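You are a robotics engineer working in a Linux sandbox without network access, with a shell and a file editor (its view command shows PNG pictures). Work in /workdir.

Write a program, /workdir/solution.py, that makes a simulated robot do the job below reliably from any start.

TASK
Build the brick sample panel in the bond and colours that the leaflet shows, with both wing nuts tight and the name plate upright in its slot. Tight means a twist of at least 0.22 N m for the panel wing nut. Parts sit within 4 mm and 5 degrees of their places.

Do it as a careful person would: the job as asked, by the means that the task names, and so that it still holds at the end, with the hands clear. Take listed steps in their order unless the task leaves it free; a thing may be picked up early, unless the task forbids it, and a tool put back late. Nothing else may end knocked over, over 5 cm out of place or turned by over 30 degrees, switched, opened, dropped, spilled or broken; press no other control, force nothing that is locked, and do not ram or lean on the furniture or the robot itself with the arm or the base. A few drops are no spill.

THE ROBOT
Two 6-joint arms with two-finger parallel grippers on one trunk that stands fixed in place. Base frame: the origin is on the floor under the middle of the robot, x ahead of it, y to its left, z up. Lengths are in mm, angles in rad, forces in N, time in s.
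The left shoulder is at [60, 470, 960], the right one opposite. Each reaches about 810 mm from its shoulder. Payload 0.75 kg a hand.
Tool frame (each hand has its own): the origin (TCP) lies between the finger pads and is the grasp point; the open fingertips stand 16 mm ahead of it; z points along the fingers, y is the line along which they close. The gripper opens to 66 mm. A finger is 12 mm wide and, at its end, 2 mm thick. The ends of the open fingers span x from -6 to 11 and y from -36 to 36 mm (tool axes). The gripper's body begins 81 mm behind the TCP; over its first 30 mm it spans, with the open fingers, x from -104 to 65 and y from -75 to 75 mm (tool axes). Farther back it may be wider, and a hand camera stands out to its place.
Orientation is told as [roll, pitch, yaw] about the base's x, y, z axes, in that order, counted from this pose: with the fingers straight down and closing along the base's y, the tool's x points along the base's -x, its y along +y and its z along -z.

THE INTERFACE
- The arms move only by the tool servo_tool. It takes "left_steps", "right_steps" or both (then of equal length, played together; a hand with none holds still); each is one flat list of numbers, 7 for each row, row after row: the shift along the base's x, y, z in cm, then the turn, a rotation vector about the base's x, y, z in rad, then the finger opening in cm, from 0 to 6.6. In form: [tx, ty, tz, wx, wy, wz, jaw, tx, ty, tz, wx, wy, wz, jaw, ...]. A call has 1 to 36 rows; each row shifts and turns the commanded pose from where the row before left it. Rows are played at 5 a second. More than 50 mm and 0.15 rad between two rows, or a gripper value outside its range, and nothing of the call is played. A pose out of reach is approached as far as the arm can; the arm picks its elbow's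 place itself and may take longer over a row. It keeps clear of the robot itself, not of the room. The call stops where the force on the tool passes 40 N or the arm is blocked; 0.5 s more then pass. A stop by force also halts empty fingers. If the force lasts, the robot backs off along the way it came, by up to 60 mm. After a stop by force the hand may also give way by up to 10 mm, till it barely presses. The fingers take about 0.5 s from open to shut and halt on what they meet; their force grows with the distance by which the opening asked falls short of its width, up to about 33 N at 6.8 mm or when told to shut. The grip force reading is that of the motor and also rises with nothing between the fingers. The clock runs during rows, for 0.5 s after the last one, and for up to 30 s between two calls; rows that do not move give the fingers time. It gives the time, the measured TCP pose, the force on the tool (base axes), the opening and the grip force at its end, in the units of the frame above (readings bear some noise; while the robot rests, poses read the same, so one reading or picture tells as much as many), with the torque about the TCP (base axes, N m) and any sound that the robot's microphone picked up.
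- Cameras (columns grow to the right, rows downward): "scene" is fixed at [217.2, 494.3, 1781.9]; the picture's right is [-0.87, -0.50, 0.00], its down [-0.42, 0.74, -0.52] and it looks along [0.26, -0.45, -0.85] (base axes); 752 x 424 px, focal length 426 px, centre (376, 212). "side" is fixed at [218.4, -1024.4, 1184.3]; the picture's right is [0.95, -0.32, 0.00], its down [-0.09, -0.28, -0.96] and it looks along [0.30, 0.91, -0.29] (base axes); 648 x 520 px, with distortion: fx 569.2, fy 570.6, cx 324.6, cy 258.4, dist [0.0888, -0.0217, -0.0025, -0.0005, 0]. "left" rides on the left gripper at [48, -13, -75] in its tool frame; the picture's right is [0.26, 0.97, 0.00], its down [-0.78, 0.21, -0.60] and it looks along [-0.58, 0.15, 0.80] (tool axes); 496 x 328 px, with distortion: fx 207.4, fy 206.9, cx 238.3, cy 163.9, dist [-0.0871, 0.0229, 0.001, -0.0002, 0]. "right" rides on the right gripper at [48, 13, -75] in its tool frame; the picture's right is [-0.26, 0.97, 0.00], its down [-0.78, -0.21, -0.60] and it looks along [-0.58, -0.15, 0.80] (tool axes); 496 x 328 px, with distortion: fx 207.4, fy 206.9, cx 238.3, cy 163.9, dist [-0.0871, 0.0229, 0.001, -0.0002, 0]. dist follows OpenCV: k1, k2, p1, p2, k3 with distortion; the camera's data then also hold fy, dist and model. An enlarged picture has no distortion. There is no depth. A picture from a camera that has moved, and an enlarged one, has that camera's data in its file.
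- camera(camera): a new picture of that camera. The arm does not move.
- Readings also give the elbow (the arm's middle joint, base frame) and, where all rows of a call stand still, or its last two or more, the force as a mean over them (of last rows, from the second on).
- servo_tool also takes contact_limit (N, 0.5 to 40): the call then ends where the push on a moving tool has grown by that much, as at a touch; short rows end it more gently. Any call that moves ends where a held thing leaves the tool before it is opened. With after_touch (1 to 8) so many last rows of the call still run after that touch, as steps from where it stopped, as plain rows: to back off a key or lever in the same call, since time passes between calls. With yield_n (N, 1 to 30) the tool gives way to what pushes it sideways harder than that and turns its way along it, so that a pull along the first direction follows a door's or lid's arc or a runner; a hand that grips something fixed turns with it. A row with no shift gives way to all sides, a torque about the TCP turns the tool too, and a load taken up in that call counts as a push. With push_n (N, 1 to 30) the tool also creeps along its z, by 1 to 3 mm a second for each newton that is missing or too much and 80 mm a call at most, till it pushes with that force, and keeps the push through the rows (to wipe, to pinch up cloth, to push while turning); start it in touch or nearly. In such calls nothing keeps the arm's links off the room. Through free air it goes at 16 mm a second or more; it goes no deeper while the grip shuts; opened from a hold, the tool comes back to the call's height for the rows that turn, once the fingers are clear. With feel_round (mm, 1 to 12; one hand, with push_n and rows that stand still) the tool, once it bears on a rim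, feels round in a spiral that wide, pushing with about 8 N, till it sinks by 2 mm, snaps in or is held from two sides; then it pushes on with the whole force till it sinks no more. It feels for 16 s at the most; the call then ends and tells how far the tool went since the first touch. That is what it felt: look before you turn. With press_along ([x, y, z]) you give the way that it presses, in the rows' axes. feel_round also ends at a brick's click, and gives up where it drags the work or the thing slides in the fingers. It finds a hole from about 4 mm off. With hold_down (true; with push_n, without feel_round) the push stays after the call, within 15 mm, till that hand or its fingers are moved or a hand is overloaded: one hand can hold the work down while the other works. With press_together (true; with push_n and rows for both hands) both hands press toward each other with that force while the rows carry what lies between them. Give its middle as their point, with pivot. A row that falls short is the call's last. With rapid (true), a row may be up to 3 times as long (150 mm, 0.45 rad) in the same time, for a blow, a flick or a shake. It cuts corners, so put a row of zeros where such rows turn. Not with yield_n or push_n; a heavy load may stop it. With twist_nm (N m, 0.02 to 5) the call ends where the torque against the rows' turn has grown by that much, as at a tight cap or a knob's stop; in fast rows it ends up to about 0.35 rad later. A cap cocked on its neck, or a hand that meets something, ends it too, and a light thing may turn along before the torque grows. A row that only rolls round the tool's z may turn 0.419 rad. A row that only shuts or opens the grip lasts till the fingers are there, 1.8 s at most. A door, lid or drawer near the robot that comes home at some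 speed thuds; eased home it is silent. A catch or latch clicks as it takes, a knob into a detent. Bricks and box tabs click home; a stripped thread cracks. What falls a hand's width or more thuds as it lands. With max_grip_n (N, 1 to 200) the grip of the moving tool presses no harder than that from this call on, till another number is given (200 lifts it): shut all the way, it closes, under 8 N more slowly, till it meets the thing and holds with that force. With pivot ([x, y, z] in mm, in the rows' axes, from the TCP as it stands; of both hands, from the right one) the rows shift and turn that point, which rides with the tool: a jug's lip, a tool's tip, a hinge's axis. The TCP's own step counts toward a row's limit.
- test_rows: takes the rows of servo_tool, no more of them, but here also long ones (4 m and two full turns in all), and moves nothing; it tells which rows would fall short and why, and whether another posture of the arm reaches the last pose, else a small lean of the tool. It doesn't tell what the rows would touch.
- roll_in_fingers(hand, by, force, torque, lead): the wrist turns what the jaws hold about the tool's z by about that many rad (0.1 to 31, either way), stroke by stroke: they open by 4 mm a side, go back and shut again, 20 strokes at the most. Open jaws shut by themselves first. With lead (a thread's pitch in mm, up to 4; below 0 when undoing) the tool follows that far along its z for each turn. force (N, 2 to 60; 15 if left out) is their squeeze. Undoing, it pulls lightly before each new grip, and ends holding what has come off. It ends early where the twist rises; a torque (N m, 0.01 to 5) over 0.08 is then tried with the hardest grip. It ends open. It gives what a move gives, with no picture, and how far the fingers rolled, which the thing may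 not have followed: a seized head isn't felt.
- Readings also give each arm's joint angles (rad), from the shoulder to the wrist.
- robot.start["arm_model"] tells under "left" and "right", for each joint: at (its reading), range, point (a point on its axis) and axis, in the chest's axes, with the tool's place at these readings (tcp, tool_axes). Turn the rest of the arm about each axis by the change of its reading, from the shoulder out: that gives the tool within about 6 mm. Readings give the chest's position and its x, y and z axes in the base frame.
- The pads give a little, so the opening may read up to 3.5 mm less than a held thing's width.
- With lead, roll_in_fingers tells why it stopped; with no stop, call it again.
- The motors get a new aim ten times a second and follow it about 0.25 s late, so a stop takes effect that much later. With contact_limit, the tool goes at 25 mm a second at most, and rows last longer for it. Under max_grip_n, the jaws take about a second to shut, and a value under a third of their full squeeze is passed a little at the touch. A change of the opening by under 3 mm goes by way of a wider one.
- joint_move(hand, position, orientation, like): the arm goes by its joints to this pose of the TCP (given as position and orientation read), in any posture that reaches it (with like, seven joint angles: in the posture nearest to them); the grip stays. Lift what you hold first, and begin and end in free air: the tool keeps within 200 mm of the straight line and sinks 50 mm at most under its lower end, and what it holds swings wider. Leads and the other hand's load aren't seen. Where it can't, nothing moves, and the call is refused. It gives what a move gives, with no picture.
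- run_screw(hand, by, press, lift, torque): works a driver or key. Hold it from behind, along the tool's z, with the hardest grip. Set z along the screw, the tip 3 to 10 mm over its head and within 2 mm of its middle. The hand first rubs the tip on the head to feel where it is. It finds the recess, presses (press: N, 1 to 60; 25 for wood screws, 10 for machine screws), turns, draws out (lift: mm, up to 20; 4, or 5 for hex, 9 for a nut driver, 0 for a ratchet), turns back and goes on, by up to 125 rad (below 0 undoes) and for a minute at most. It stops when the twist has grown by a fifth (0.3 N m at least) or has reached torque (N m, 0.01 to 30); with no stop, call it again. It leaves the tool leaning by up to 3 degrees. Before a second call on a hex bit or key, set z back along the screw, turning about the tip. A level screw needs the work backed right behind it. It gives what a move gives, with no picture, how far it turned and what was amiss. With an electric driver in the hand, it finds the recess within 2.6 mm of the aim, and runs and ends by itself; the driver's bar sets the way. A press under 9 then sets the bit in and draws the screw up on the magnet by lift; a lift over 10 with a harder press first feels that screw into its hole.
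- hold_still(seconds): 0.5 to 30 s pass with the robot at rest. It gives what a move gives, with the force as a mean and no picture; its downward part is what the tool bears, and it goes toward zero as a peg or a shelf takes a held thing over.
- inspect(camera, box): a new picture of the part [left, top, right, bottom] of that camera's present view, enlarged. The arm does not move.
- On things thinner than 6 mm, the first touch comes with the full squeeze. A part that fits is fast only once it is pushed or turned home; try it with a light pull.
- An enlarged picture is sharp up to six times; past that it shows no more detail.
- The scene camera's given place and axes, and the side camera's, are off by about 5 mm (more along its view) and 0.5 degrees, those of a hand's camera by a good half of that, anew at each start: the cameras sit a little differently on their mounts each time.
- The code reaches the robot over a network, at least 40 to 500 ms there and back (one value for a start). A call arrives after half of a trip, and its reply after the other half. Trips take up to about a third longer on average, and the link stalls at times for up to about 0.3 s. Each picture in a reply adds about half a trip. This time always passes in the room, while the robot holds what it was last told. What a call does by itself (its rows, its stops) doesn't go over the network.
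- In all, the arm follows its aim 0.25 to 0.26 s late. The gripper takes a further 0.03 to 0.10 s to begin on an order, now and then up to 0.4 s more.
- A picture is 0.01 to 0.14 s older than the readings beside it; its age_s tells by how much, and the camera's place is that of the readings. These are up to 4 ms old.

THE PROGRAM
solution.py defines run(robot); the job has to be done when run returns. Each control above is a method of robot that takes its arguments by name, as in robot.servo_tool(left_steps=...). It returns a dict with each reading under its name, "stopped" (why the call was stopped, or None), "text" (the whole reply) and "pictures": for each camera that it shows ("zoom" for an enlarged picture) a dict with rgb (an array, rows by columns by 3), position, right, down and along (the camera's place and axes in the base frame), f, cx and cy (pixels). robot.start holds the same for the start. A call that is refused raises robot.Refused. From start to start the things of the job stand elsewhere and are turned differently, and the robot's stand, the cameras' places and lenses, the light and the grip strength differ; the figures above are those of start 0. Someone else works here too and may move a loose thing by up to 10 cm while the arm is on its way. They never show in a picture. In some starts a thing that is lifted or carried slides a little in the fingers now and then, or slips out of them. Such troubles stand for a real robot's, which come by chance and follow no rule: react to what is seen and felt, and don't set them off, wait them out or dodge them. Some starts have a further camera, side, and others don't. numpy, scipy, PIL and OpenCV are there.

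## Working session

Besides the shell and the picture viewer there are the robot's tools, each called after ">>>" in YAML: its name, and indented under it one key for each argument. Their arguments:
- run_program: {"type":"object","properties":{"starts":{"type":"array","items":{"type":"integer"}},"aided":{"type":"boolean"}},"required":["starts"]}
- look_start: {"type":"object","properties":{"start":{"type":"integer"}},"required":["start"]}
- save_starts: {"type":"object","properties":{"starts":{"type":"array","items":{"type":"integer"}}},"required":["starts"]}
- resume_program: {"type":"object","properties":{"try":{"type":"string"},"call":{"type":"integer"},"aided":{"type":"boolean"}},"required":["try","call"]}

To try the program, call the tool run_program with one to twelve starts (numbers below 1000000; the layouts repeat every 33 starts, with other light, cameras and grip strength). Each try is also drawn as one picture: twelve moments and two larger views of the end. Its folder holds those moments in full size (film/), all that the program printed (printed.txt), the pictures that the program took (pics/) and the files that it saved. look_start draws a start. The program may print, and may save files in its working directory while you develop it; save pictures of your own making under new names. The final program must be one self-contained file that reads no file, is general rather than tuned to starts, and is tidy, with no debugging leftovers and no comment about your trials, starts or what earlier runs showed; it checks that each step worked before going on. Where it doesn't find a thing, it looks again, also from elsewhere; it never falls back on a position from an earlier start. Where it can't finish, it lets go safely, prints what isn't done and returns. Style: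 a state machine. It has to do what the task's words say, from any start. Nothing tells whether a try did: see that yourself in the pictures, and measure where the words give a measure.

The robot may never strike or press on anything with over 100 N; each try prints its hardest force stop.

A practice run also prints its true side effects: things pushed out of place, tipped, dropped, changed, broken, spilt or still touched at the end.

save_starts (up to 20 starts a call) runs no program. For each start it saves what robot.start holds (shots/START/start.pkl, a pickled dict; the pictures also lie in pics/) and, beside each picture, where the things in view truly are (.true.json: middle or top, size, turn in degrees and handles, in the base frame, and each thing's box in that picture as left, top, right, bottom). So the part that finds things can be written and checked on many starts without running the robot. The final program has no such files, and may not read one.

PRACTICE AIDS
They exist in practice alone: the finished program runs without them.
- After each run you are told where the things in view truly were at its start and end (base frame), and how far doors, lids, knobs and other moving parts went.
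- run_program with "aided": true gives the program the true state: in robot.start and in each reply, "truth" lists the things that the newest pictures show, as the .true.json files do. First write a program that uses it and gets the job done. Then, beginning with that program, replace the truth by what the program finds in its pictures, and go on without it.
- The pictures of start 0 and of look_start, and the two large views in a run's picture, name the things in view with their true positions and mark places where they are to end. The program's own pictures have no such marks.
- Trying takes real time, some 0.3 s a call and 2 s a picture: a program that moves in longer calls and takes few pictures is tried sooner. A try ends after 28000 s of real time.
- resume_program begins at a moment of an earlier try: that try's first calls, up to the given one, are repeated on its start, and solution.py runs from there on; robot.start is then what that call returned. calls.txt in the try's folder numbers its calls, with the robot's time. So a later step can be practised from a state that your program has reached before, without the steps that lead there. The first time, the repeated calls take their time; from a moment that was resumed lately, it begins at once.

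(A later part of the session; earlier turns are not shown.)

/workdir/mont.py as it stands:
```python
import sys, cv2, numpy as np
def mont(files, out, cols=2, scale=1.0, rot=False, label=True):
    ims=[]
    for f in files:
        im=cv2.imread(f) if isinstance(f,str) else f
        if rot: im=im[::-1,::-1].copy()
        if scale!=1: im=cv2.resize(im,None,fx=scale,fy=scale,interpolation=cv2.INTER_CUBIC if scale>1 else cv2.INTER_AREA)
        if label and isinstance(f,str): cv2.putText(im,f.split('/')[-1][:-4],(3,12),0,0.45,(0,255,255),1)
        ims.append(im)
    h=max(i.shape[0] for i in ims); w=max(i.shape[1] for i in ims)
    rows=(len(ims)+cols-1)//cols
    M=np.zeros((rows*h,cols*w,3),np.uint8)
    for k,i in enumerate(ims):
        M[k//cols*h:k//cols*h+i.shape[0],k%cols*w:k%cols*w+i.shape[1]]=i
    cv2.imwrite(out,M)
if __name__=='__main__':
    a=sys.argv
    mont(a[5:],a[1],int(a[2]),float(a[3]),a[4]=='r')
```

View /workdir/v/a.png

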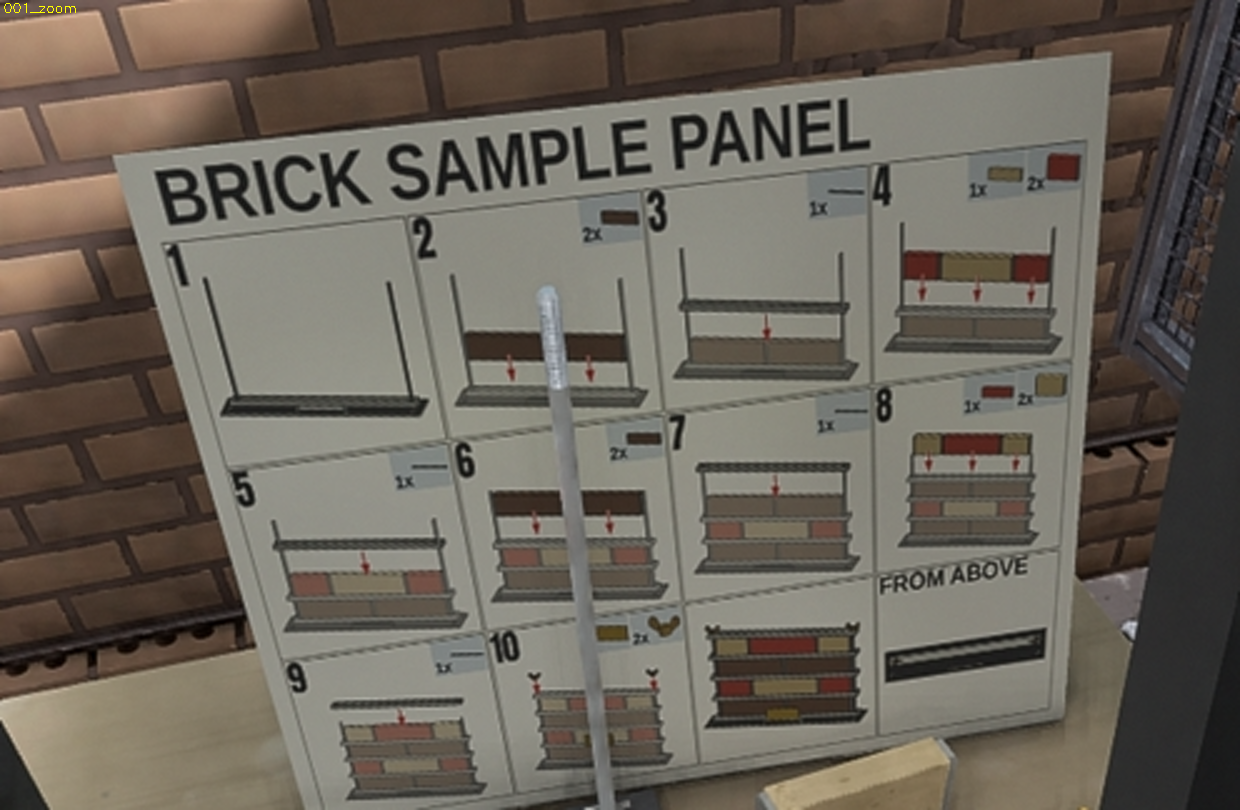

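View /workdir/v/b.png

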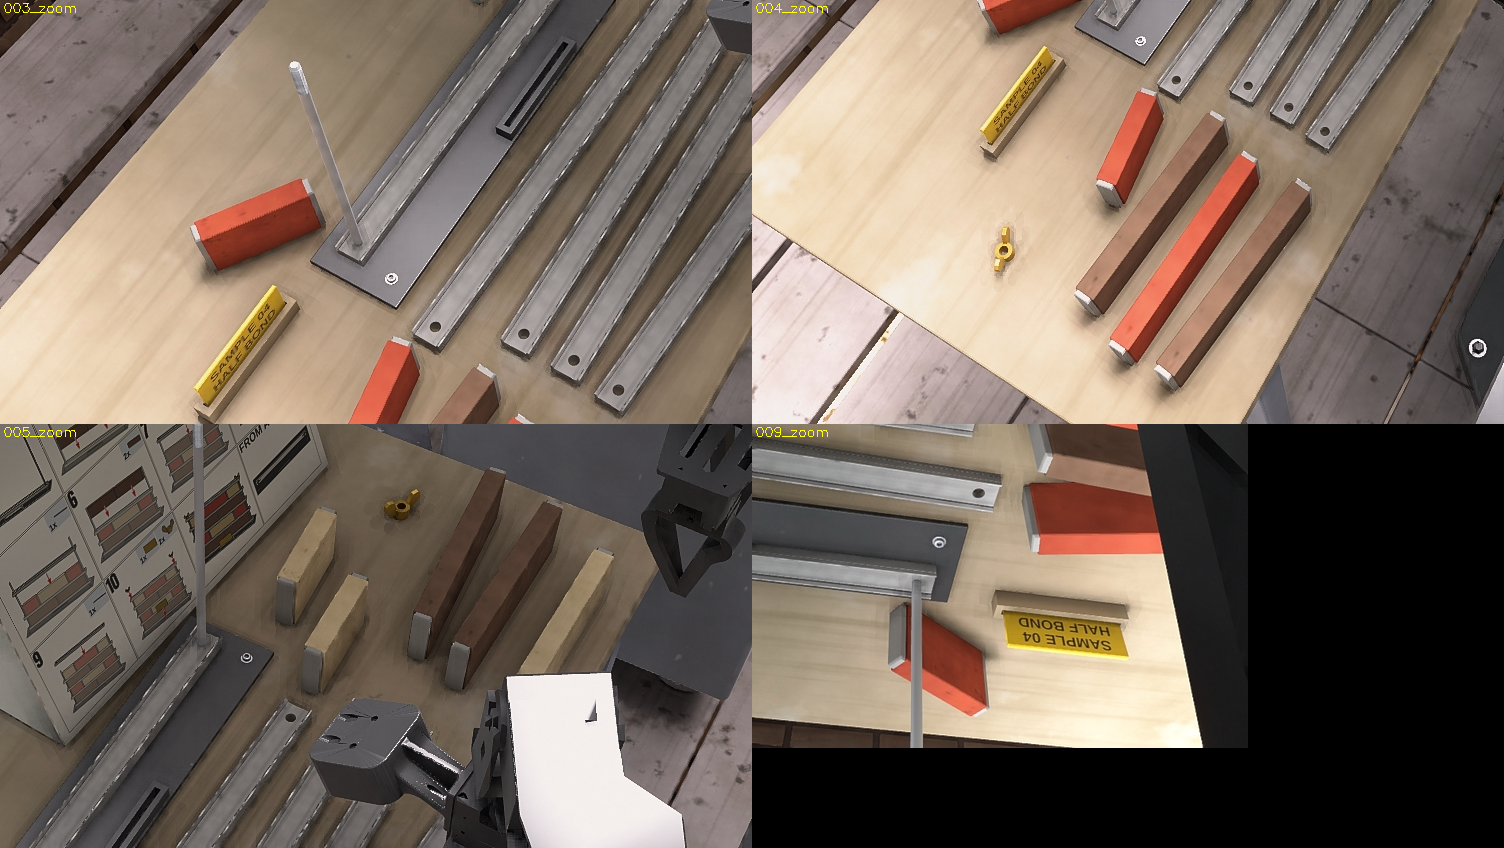

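View /workdir/v/c.png

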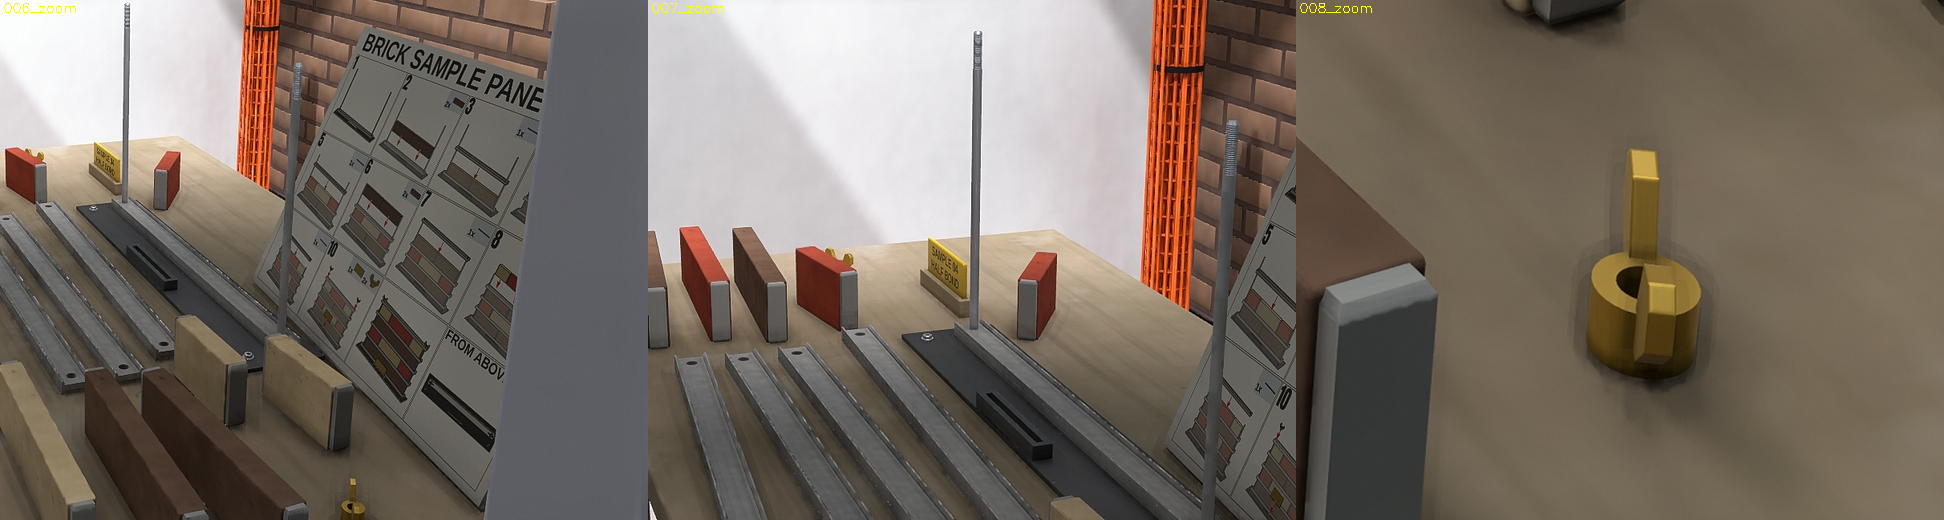

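```bash
cd /workdir; python3 - <<'EOF'
from mont import mont
import cv2
ims=[]
for s in range(20):
    im=cv2.imread(f'shots/{s}/pics/000_scene.png')[:, 110:590].copy()
    cv2.putText(im,str(s),(3,22),0,0.8,(0,255,255),2)
    ims.append(im)
mont(ims[:12],'v/a.png',4)
ims=[]
for s in range(20):
    im=cv2.imread(f'shots/{s}/pics/000_right.png')[::-1,::-1][:200,90:390].copy()
    cv2.putText(im,str(s),(3,22),0,0.8,(0,255,255),2)
    ims.append(im)
mont(ims,'v/b.png',5,1.3)
import json,glob
for s in range(20):
    T={}
    for f in glob.glob(f'shots/{s}/pics/*.true.json'):
        for t in json.load(open(f))['things']:
            T[(t['name'],tuple(t['centre']))]=t
    print(s, len(glob.glob(f'shots/{s}/pics/*.true.json')), '; '.join(f"{k[0].replace('brick ','').replace('joint ','').replace('panel wing ','').replace('name ','')} {int(k[1][0])},{int(k[1][1])},{int(t['yaw'])}" for k,t in sorted(T.items())), {tuple(t['foot_top_z']) for t in T.values()} if s<4 else '')
EOF
```

```text
0 4 slip 391,-412,-91; slip 410,321,-96; slip 454,-444,-91; slip 461,323,-93; slip 508,-458,-85; slip 509,304,-94; half slip 565,264,-80; half slip 566,-327,-87; half slip 626,-386,-85; half slip 745,181,-124; rail 402,-55,-94; rail 460,-60,-90; rail 508,-60,-90; rail 568,-29,-91; plate 690,275,-90; nut 590,-514,-119 {(740.0, 753.0), (740.0, 763.0), (745.0, 791.0), (740.0, 797.0)}
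1 4 slip 394,313,-88; slip 399,-427,-78; slip 469,-415,-84; slip 480,347,-89; slip 524,291,-90; slip 527,-464,-88; half slip 580,-348,-96; half slip 584,260,-79; half slip 645,-385,-97; half slip 657,253,-97; rail 386,-41,-88; rail 448,-20,-88; rail 513,-68,-93; rail 583,-47,-90; plate 690,275,-90; nut 644,-506,-119 {(740.0, 753.0), (740.0, 763.0), (745.0, 791.0), (740.0, 797.0)}
2 4 slip 338,-399,-90; slip 352,398,-87; slip 416,-374,-92; slip 443,384,-91; slip 477,-387,-93; slip 481,333,-91; half slip 525,315,-90; half slip 538,-305,-96; half slip 600,-342,-78; half slip 686,216,-94; rail 338,28,-91; rail 419,-7,-91; rail 464,-10,-90; rail 536,22,-88; plate 640,325,-90; nut 608,-483,-102 {(740.0, 753.0), (740.0, 763.0), (745.0, 791.0), (740.0, 797.0)}
3 4 slip 358,-383,-74; slip 358,342,-100; slip 421,363,-94; slip 429,-369,-87; slip 477,-398,-93; slip 478,340,-87; half slip 528,-339,-85; half slip 539,323,-94; half slip 578,-340,-79; half slip 594,285,-81; rail 332,-2,-91; rail 397,-25,-86; rail 470,-11,-91; rail 542,14,-89; plate 640,325,-90; nut 575,-474,-126 {(740.0, 753.0), (740.0, 763.0), (745.0, 791.0), (740.0, 797.0)}
4 4 slip 397,-408,-89; slip 420,295,-89; slip 467,-445,-96; slip 467,327,-90; slip 508,342,-90; slip 520,-415,-90; half slip 581,-385,-92; half slip 591,249,-86; half slip 650,-396,-103; half slip 754,235,-68; rail 398,-52,-89; rail 454,-89,-91; rail 516,-40,-92; rail 588,-92,-91; plate 690,275,-90; nut 654,-494,-116 
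5 4 slip 353,342,-83; slip 358,-388,-81; slip 410,390,-88; slip 432,-385,-91; slip 470,344,-93; slip 473,-402,-92; half slip 537,303,-92; half slip 539,-317,-92; half slip 594,298,-83; half slip 597,-332,-105; rail 350,1,-88; rail 412,14,-89; rail 466,-32,-91; rail 528,-23,-93; plate 640,325,-90; nut 547,-470,-108 
6 4 slip 354,350,-92; slip 364,-420,-90; slip 415,-368,-89; slip 439,397,-93; slip 472,-391,-91; slip 484,402,-89; half slip 518,-340,-96; half slip 541,322,-91; half slip 570,-308,-82; half slip 684,206,-75; rail 347,-78,-87; rail 413,-14,-91; rail 464,5,-89; rail 512,-42,-90; plate 640,325,-90; nut 523,-464,-116 
7 4 slip 338,-405,-90; slip 345,360,-83; slip 418,-414,-98; slip 437,338,-94; slip 479,-387,-95; slip 486,353,-92; half slip 538,-315,-89; half slip 541,304,-88; half slip 582,-337,-91; half slip 597,301,-97; rail 360,6,-90; rail 408,-3,-90; rail 459,-22,-90; rail 518,1,-90; plate 640,325,-90; nut 529,-422,-97 
8 4 slip 359,-379,-93; slip 359,383,-82; slip 407,-360,-89; slip 413,341,-92; slip 458,-357,-87; slip 478,353,-93; half slip 503,-320,-88; half slip 521,305,-90; half slip 601,-327,-100; half slip 711,185,-96; rail 344,14,-91; rail 404,-5,-88; rail 462,1,-91; rail 513,-5,-89; plate 640,325,-90; nut 586,-452,-51 
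9 4 slip 330,-381,-89; slip 366,401,-87; slip 419,-396,-82; slip 436,379,-82; slip 472,-361,-90; slip 487,338,-91; half slip 525,315,-90; half slip 534,-333,-88; half slip 585,-340,-95; half slip 602,290,-93; rail 351,47,-91; rail 411,-13,-89; rail 468,-7,-89; rail 542,13,-91; plate 640,325,-90; nut 614,-434,-105 
10 4 slip 352,-373,-91; slip 359,338,-83; slip 424,-367,-89; slip 426,369,-88; slip 470,-394,-91; slip 478,369,-91; half slip 518,-325,-96; half slip 523,316,-96; half slip 608,-352,-105; half slip 719,249,-101; rail 338,-5,-91; rail 397,-15,-90; rail 465,1,-93; rail 521,-17,-89; plate 640,325,-90; nut 626,-446,-96 
11 4 slip 334,334,-94; slip 343,-398,-82; slip 411,384,-83; slip 423,-355,-93; slip 470,-372,-94; slip 472,369,-94; half slip 521,324,-89; half slip 531,-336,-95; half slip 584,-328,-79; half slip 686,293,-75; rail 348,-9,-85; rail 421,0,-90; rail 464,-10,-90; rail 525,-33,-88; plate 640,325,-90; nut 579,-468,-95 
12 4 slip 354,334,-92; slip 364,-391,-88; slip 406,347,-91; slip 416,-390,-91; slip 471,394,-86; slip 474,-366,-84; half slip 522,-326,-88; half slip 541,295,-88; half slip 612,-347,-127; half slip 696,270,-127; rail 347,-12,-89; rail 401,-49,-91; rail 459,-7,-90; rail 540,3,-89; plate 640,325,-90; nut 530,-429,-105 
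13 4 slip 348,-393,-82; slip 356,350,-89; slip 407,-382,-91; slip 410,369,-85; slip 460,-394,-85; slip 475,384,-84; half slip 505,-322,-89; half slip 527,323,-86; half slip 555,-333,-98; half slip 578,320,-104; rail 339,-48,-90; rail 401,1,-87; rail 468,-23,-88; rail 534,-10,-88; plate 640,325,-90; nut 516,-442,-100 
14 4 slip 335,387,-94; slip 357,-379,-97; slip 415,394,-100; slip 420,-372,-91; slip 470,-365,-90; slip 472,341,-92; half slip 518,-339,-101; half slip 520,302,-94; half slip 575,321,-72; half slip 578,-324,-71; rail 354,-23,-91; rail 407,-13,-91; rail 465,-14,-91; rail 537,5,-91; plate 640,325,-90; nut 525,-432,-66 
15 4 slip 343,386,-96; slip 349,-377,-89; slip 408,362,-85; slip 414,-406,-86; slip 474,-383,-95; slip 478,400,-88; half slip 537,-315,-88; half slip 542,270,-92; half slip 592,294,-93; half slip 602,-333,-68; rail 352,42,-92; rail 419,11,-91; rail 464,-10,-90; rail 535,-19,-87; plate 640,325,-90; nut 559,-440,-121 
16 4 slip 339,336,-89; slip 350,-427,-86; slip 400,-452,-91; slip 401,305,-88; slip 443,-432,-89; slip 463,313,-86; half slip 513,306,-91; half slip 525,-340,-88; half slip 600,-365,-53; half slip 675,295,-97; rail 356,-71,-89; rail 409,-46,-91; rail 466,-88,-91; rail 528,-31,-90; plate 640,275,-90; nut 559,-457,-93 
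17 4 slip 400,305,-81; slip 414,-418,-90; slip 453,324,-90; slip 460,-411,-93; slip 518,-404,-84; slip 525,335,-86; half slip 581,-358,-97; half slip 586,243,-90; half slip 647,-394,-76; half slip 759,215,-125; rail 398,-75,-93; rail 460,-60,-90; rail 513,-62,-90; rail 585,-51,-91; plate 690,275,-90; nut 628,-522,-67 
18 4 slip 345,-391,-90; slip 348,342,-88; slip 402,384,-94; slip 410,-367,-95; slip 466,332,-81; slip 473,-364,-87; half slip 522,282,-90; half slip 532,-332,-97; half slip 576,306,-78; half slip 589,-339,-83; rail 345,-16,-91; rail 394,14,-89; rail 464,-10,-90; rail 548,-17,-90; plate 640,325,-90; nut 591,-456,-113 
19 4 slip 360,-365,-90; slip 362,349,-100; slip 396,-392,-90; slip 415,345,-90; slip 463,-412,-87; slip 477,372,-83; half slip 511,-379,-92; half slip 525,315,-90; half slip 605,-325,-120; half slip 683,262,-78; rail 351,-6,-90; rail 409,6,-88; rail 475,-30,-90; rail 527,-32,-92; plate 640,325,-90; nut 575,-421,-123 
```

View /workdir/v/a.png

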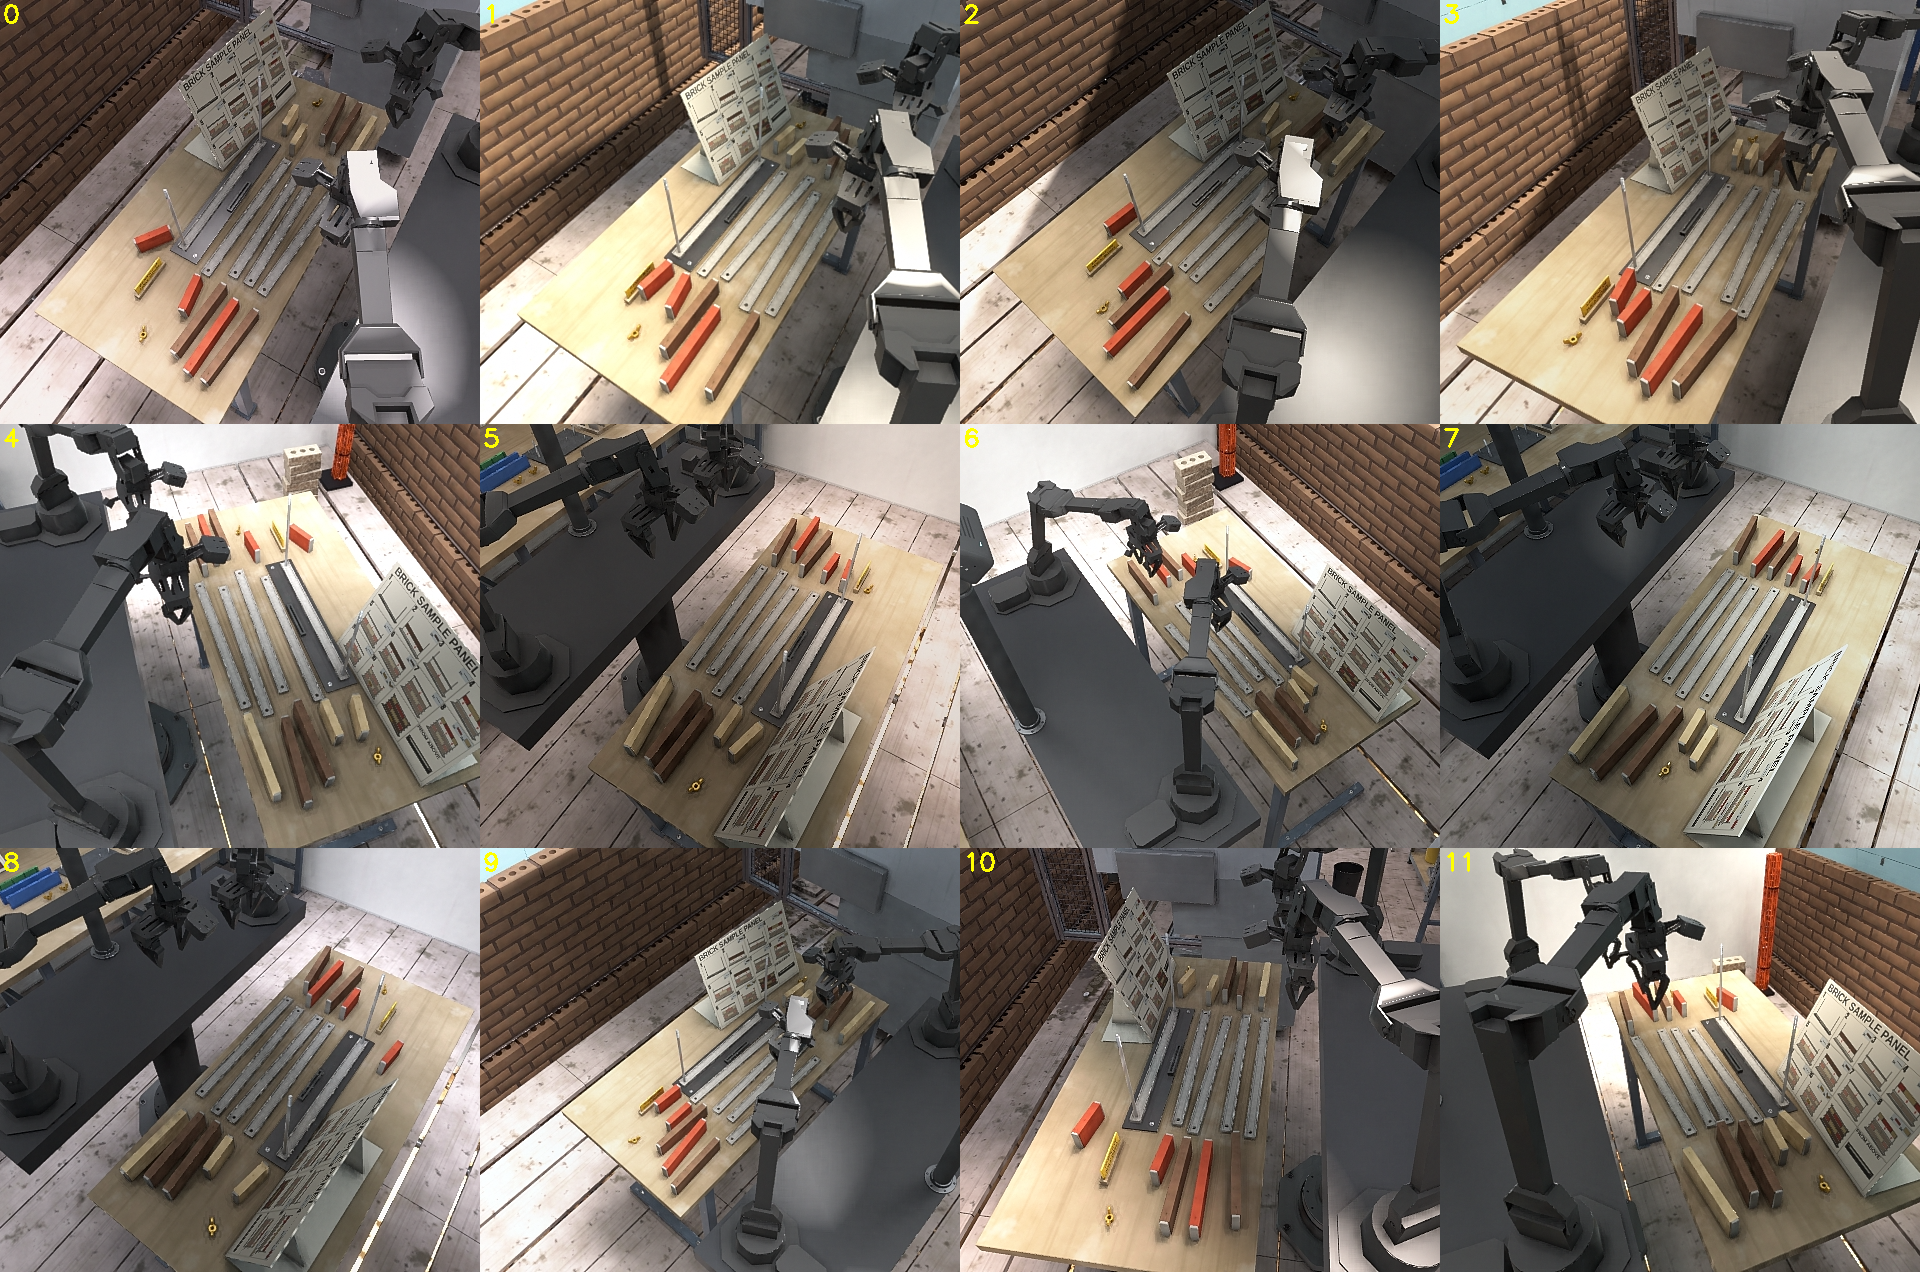

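View /workdir/v/b.png

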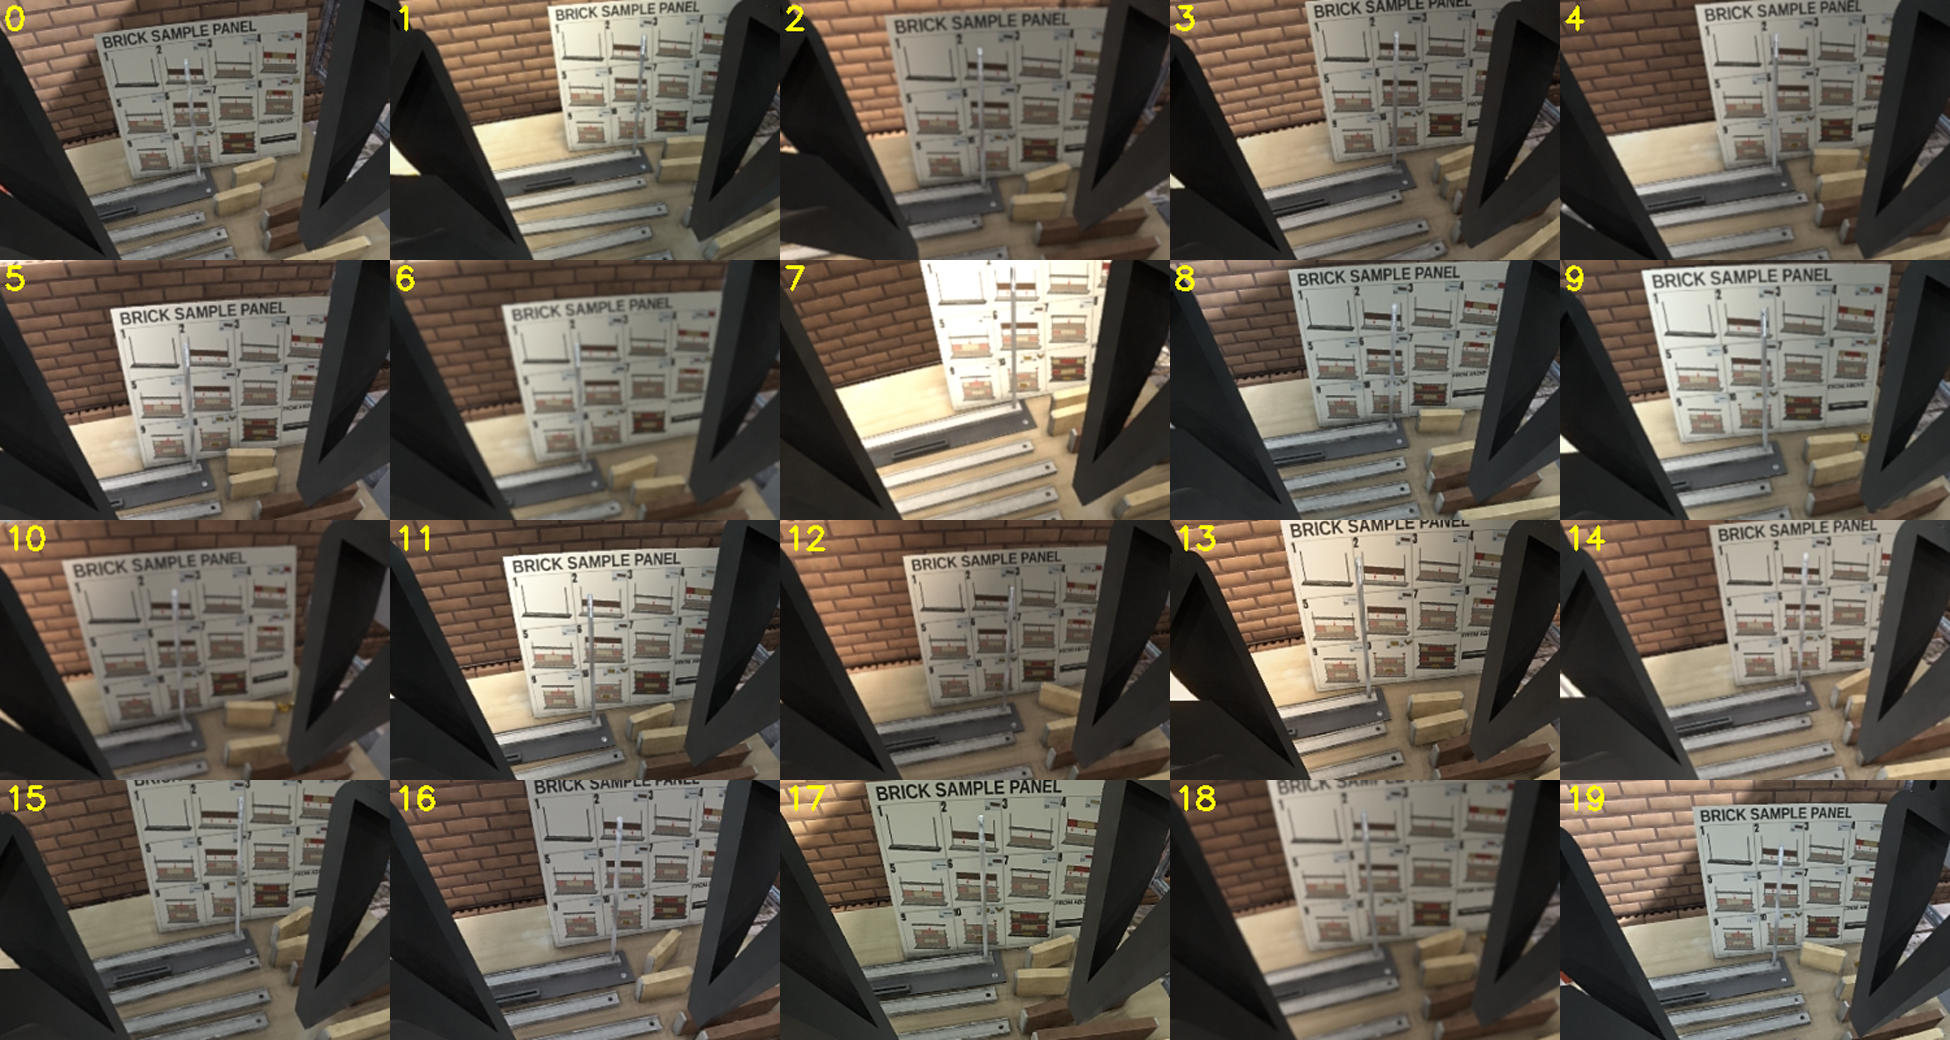

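```bash
cd /workdir; cat > geo.py <<'EOF'
import json, cv2, numpy as np
def load(p):
    d=json.load(open(p+'.json')); d['rgb']=cv2.imread(p+'.png')[:,:,::-1].copy()
    for k in ('position','right','down','along'): d[k]=np.array(d[k],float)
    return d
def ray(c,u,v):
    if 'dist' in c:
        K=np.array([[c['f'],0,c['cx']],[0,c['fy'],c['cy']],[0,0,1]])
        x,y=cv2.undistortPoints(np.array([[[u,v]]],float),K,np.array(c['dist'],float))[0,0]
    else: x,y=(u-c['cx'])/c['f'],(v-c['cy'])/c['f']
    d=c['right']*x+c['down']*y+c['along']
    return c['position'],d/np.linalg.norm(d)
def tri(rs):
    A=sum(np.eye(3)-np.outer(d,d) for o,d in rs); b=sum((np.eye(3)-np.outer(d,d))@o for o,d in rs)
    p=np.linalg.solve(A,b)
    return p.round(1),[round(float(np.linalg.norm(np.cross(p-o,d))),1) for o,d in rs]
def onz(c,u,v,z):
    o,d=ray(c,u,v); return (o+d*(z-o[2])/d[2]).round(1)
EOF
python3 - <<'EOF'
from geo import *
P='runs/003_start0/pics/'
a=load(P+'003_zoom'); b=load(P+'007_zoom'); c=load(P+'005_zoom'); e=load(P+'002_zoom')
print('Ltop',tri([ray(a,296,65),ray(b,978-648,31)]))
print('Lfoot',tri([ray(a,356,245),ray(b,974-648,329)]))
print('Rtop',tri([ray(c,198,427-424),ray(b,1232-648,121)]))
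print('Rfoot',onz(c,203,641-424,750))
for u,v in [(311,262),(397,306),(391,278),(505,138),(570,40),(435,326),(618,389)]: print(onz(a,u,v,746))
print(onz(c,246,657-424,746),onz(c,278,656-424,746))
EOF
```

```text
Ltop (array([ 669.1,  148.2, 1018.5]), [3.4, 3.4])
Lfoot (array([671. , 150.7, 754.2]), [2.3, 2.3])
Rtop (array([ 670.7, -258.3, 1012.9]), [7.4, 7.4])
Rfoot [ 672.4 -270.5  750. ]
[695.4 180.1 746. ]
[610.9 177.5 746. ]
[629.5 159.2 746. ]
[620.2  -1.4 746. ]
[ 624.7 -119.4  746. ]
[574.2 176.8 746. ]
[419.4 150.  746. ]
[ 631.6 -276.4  746. ] [ 607.5 -291.5  746. ]
```

>>> save_starts:
  starts: [33,34,35,36,37,38]

```text
shots/33: start.pkl, pics/000_scene.true.json, pics/000_right.true.json, pics/000_left.true.json, pics/000_side.true.json
shots/34: start.pkl, pics/000_scene.true.json, pics/000_right.true.json, pics/000_left.true.json, pics/000_side.true.json
shots/35: start.pkl, pics/000_scene.true.json, pics/000_right.true.json, pics/000_left.true.json, pics/000_side.true.json
shots/36: start.pkl, pics/000_scene.true.json, pics/000_right.true.json, pics/000_left.true.json, pics/000_side.true.json
shots/37: start.pkl, pics/000_scene.true.json, pics/000_right.true.json, pics/000_left.true.json, pics/000_side.true.json
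shots/38: start.pkl, pics/000_scene.true.json, pics/000_right.true.json, pics/000_left.true.json, pics/000_side.true.json
```

```bash
cd /workdir; which gcc g++ cc clang; python3 -c "import numpy,scipy,cv2,PIL;print(numpy.__version__,scipy.__version__,cv2.__version__,PIL.__version__)"; python3 -c "import matplotlib" ; cat > solution.py <<'EOF'
import numpy as np, os, sys, time
from scipy.spatial.transform import Rotation as Rot
R0=np.diag([-1.,1,-1])
def pose(r,h):
    return np.array(r[h+'_position']), Rot.from_euler('xyz',r[h+'_orientation']).as_matrix()@R0
def run(robot):
    print(os.getcwd(), os.listdir('.'), os.path.exists('/workdir/geo.py'))
    r=robot.start
    p,R=pose(r,'right')
    for tgt in ([670,-269,1020],[600,-269,1020],[670,-160,800],[600,-160,800],[570,-160,800],[560,-160,800]):
        d=(np.array(tgt)-p)/10
        t=robot.test_rows(right_steps=list(d)+[0,0,0,6.6])
        print(tgt,t['text'], {k:v for k,v in t.items() if k!='text'})
    t0=time.time()
    def show(r,tag):
        print(tag,r['time'],r['right_position'],r['right_orientation'],r['right_joint angles'],r['right_force'],r['stopped'],list(r['pictures']),round(time.time()-t0,1))
    r=robot.servo_tool(right_steps=[3,-2,-3,0,0,0,6.6]*5); show(r,'move'); print(r['text'])
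    r=robot.hold_still(seconds=1); show(r,'still')
    r=robot.servo_tool(right_steps=[0,0,0,0,0,0,6.6]); show(r,'zero')
    r=robot.servo_tool(right_steps=[0,0,0,0,0,0,6.6]); show(r,'zero')
    for ax in range(3):
        for sg in (1,-1):
            for i in range(6):
                d=[0,0,0,0,0,0,6.6]; d[ax]=0.2*sg
                r=robot.servo_tool(right_steps=d); show(r,f'{ax} {sg}')
EOF
```

```text
2.3.5 1.16.1 4.12.0 12.3.0which: no gcc in (/usr/local/sbin:/usr/local/bin:/usr/sbin:/usr/bin:/sbin:/bin)
which: no g++ in (/usr/local/sbin:/usr/local/bin:/usr/sbin:/usr/bin:/sbin:/bin)
which: no cc in (/usr/local/sbin:/usr/local/bin:/usr/sbin:/usr/bin:/sbin:/bin)
which: no clang in (/usr/local/sbin:/usr/local/bin:/usr/sbin:/usr/bin:/sbin:/bin)
Traceback (most recent call last):
  File "<string>", line 1, in <module>
    import matplotlib
ModuleNotFoundError: No module named 'matplotlib'
```

>>> run_program:
  starts: [0]

```text
start 0: the program ran to its end; ended at 35 s after 46 calls; force stops 0; side effects: none; picture: runs/005_start0/film.png
truly, at the start (base frame, mm): brick slip middle [410.0, 321.0, 768.0], turned -96.0 degrees; brick slip middle [454.0, -444.0, 768.0], turned -91.0 degrees; joint rail middle [402.0, -55.0, 746.0], turned -94.0 degrees; half brick slip middle [565.0, 264.0, 768.0], turned -80.0 degrees; brick slip middle [391.0, -412.0, 768.0], turned -91.0 degrees; half brick slip middle [745.0, 181.0, 768.0], turned -124.0 degrees; joint rail middle [460.0, -60.0, 746.0], turned -90.0 degrees; brick slip middle [509.0, 304.0, 768.0], turned -94.0 degrees; brick slip middle [508.0, -458.0, 768.0], turned -85.0 degrees; joint rail middle [508.0, -60.0, 746.0], turned -90.0 degrees; half brick slip middle [566.0, -327.0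, 768.0], turned -87.0 degrees; brick slip middle [461.0, 323.0, 768.0], turned -93.0 degrees; half brick slip middle [626.0, -386.0, 768.0], turned -85.0 degrees; joint rail middle [568.0, -29.0, 746.0], turned -91.0 degrees; name plate middle [690.0, 275.0, 768.0], turned -90.0 degrees; panel wing nut middle [590.0, -514.0, 751.0], turned -119.0 degrees
truly, at the end (base frame, mm): brick slip middle [410.0, 321.0, 768.0], turned -96.0 degrees; brick slip middle [454.0, -444.0, 768.0], turned -91.0 degrees; joint rail middle [402.0, -55.0, 746.0], turned -94.0 degrees; half brick slip middle [565.0, 264.0, 768.0], turned -80.0 degrees; brick slip middle [391.0, -412.0, 768.0], turned -91.0 degrees; half brick slip middle [745.0, 181.0, 768.0], turned -124.0 degrees; joint rail middle [460.0, -60.0, 746.0], turned -90.0 degrees; brick slip middle [509.0, 304.0, 768.0], turned -94.0 degrees; brick slip middle [508.0, -458.0, 768.0], turned -85.0 degrees; joint rail middle [508.0, -60.0, 746.0], turned -90.0 degrees; half brick slip middle [566.0, -327.0, 768.0], turned -87.0 degrees; brick slip middle [461.0, 323.0, 768.0], turned -93.0 degrees; half brick slip middle [626.0, -386.0, 768.0], turned -85.0 degrees; joint rail middle [568.0, -29.0, 746.0], turned -91.0 degrees; name plate middle [690.0, 275.0, 768.0], turned -90.0 degrees; panel wing nut middle [590.0, -514.0, 751.0], turned -119.0 degrees
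0.1 [432.7, -299.9, 980.1] [-0.005, 0.023, 0.003] [0.426, 0.209, 0.0, 1.567, 0.005, 1.388, 0.421] [-2.9, -1.6, -2.0] None [] 20.1
1 -1 20.9 [433.1, -299.3, 980.8] [-0.004, 0.019, 0.003] [0.426, 0.209, 0.0, 1.566, 0.005, 1.388, 0.421] [-1.1, -1.2, -1.0] None [] 20.8
1 -1 21.7 [434.0, -300.9, 981.1] [-0.004, 0.019, 0.003] [0.422, 0.209, 0.0, 1.564, 0.005, 1.388, 0.417] [0.6, 0.6, -0.7] None [] 21.5
1 -1 22.6 [434.5, -302.4, 980.9] [-0.004, 0.019, 0.003] [0.419, 0.209, 0.0, 1.566, 0.005, 1.388, 0.414] [2.0, 1.0, 0.7] None [] 22.3
1 -1 23.4 [435.1, -303.9, 980.5] [-0.004, 0.021, 0.002] [0.414, 0.209, 0.0, 1.566, 0.005, 1.388, 0.41] [3.9, 2.1, 1.1] None [] 23.5
1 -1 24.2 [435.5, -305.9, 980.5] [-0.004, 0.021, 0.002] [0.41, 0.208, 0.0, 1.567, 0.005, 1.388, 0.405] [4.2, 2.1, 0.5] None [] 24.3
1 -1 25.0 [435.1, -308.3, 979.2] [-0.005, 0.024, 0.002] [0.405, 0.208, 0.0, 1.573, 0.005, 1.388, 0.4] [4.7, 3.0, 0.8] None [] 24.9
2 1 25.8 [434.9, -308.4, 979.2] [-0.005, 0.024, 0.002] [0.405, 0.208, 0.0, 1.573, 0.005, 1.388, 0.4] [3.3, 2.6, -1.9] None [] 25.6
2 1 26.6 [433.9, -308.8, 979.4] [-0.007, 0.031, 0.002] [0.405, 0.208, 0.0, 1.573, 0.005, 1.395, 0.4] [1.5, 1.1, -1.8] None [] 26.5
2 1 27.4 [433.4, -309.1, 979.7] [-0.009, 0.033, 0.002] [0.405, 0.208, 0.0, 1.573, 0.005, 1.398, 0.4] [1.2, 0.1, -1.9] None [] 27.1
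2 1 28.3 [433.3, -309.1, 981.6] [-0.008, 0.035, 0.002] [0.405, 0.206, 0.0, 1.567, 0.005, 1.405, 0.4] [0.3, 0.5, -2.6] None [] 27.8
2 1 29.1 [433.5, -309.0, 983.3] [-0.008, 0.035, 0.002] [0.405, 0.206, 0.0, 1.562, 0.005, 1.412, 0.4] [0.1, 1.7, -3.3] None [] 28.9
2 1 29.9 [433.4, -309.3, 984.9] [-0.01, 0.037, 0.002] [0.405, 0.206, 0.0, 1.557, 0.005, 1.417, 0.4] [0.6, 0.8, -3.0] None [] 29.6
2 -1 30.7 [433.5, -309.3, 985.2] [-0.008, 0.035, 0.002] [0.405, 0.204, 0.0, 1.557, 0.005, 1.417, 0.4] [2.1, 0.5, -1.8] None [] 30.3
2 -1 31.5 [434.4, -308.7, 985.4] [-0.007, 0.029, 0.002] [0.405, 0.204, 0.0, 1.557, 0.005, 1.412, 0.4] [3.9, 0.9, 0.3] None [] 31.3
2 -1 32.3 [435.6, -308.2, 985.3] [-0.005, 0.024, 0.002] [0.403, 0.204, 0.0, 1.557, 0.005, 1.405, 0.4] [3.0, 1.8, 0.4] None [] 32.1
2 -1 33.1 [435.3, -308.4, 983.7] [-0.004, 0.023, 0.002] [0.403, 0.204, 0.0, 1.564, 0.005, 1.398, 0.4] [4.5, 2.4, 1.8] None [] 32.7
2 -1 34.0 [434.9, -308.7, 981.9] [-0.004, 0.023, 0.002] [0.403, 0.204, 0.0, 1.569, 0.005, 1.393, 0.4] [4.5, 2.0, 1.0] None [] 33.4
2 -1 34.8 [434.3, -309.0, 980.0] [-0.005, 0.024, 0.002] [0.403, 0.202, 0.0, 1.576, 0.005, 1.386, 0.4] [4.2, 2.1, 0.8] None [] 34.6
```

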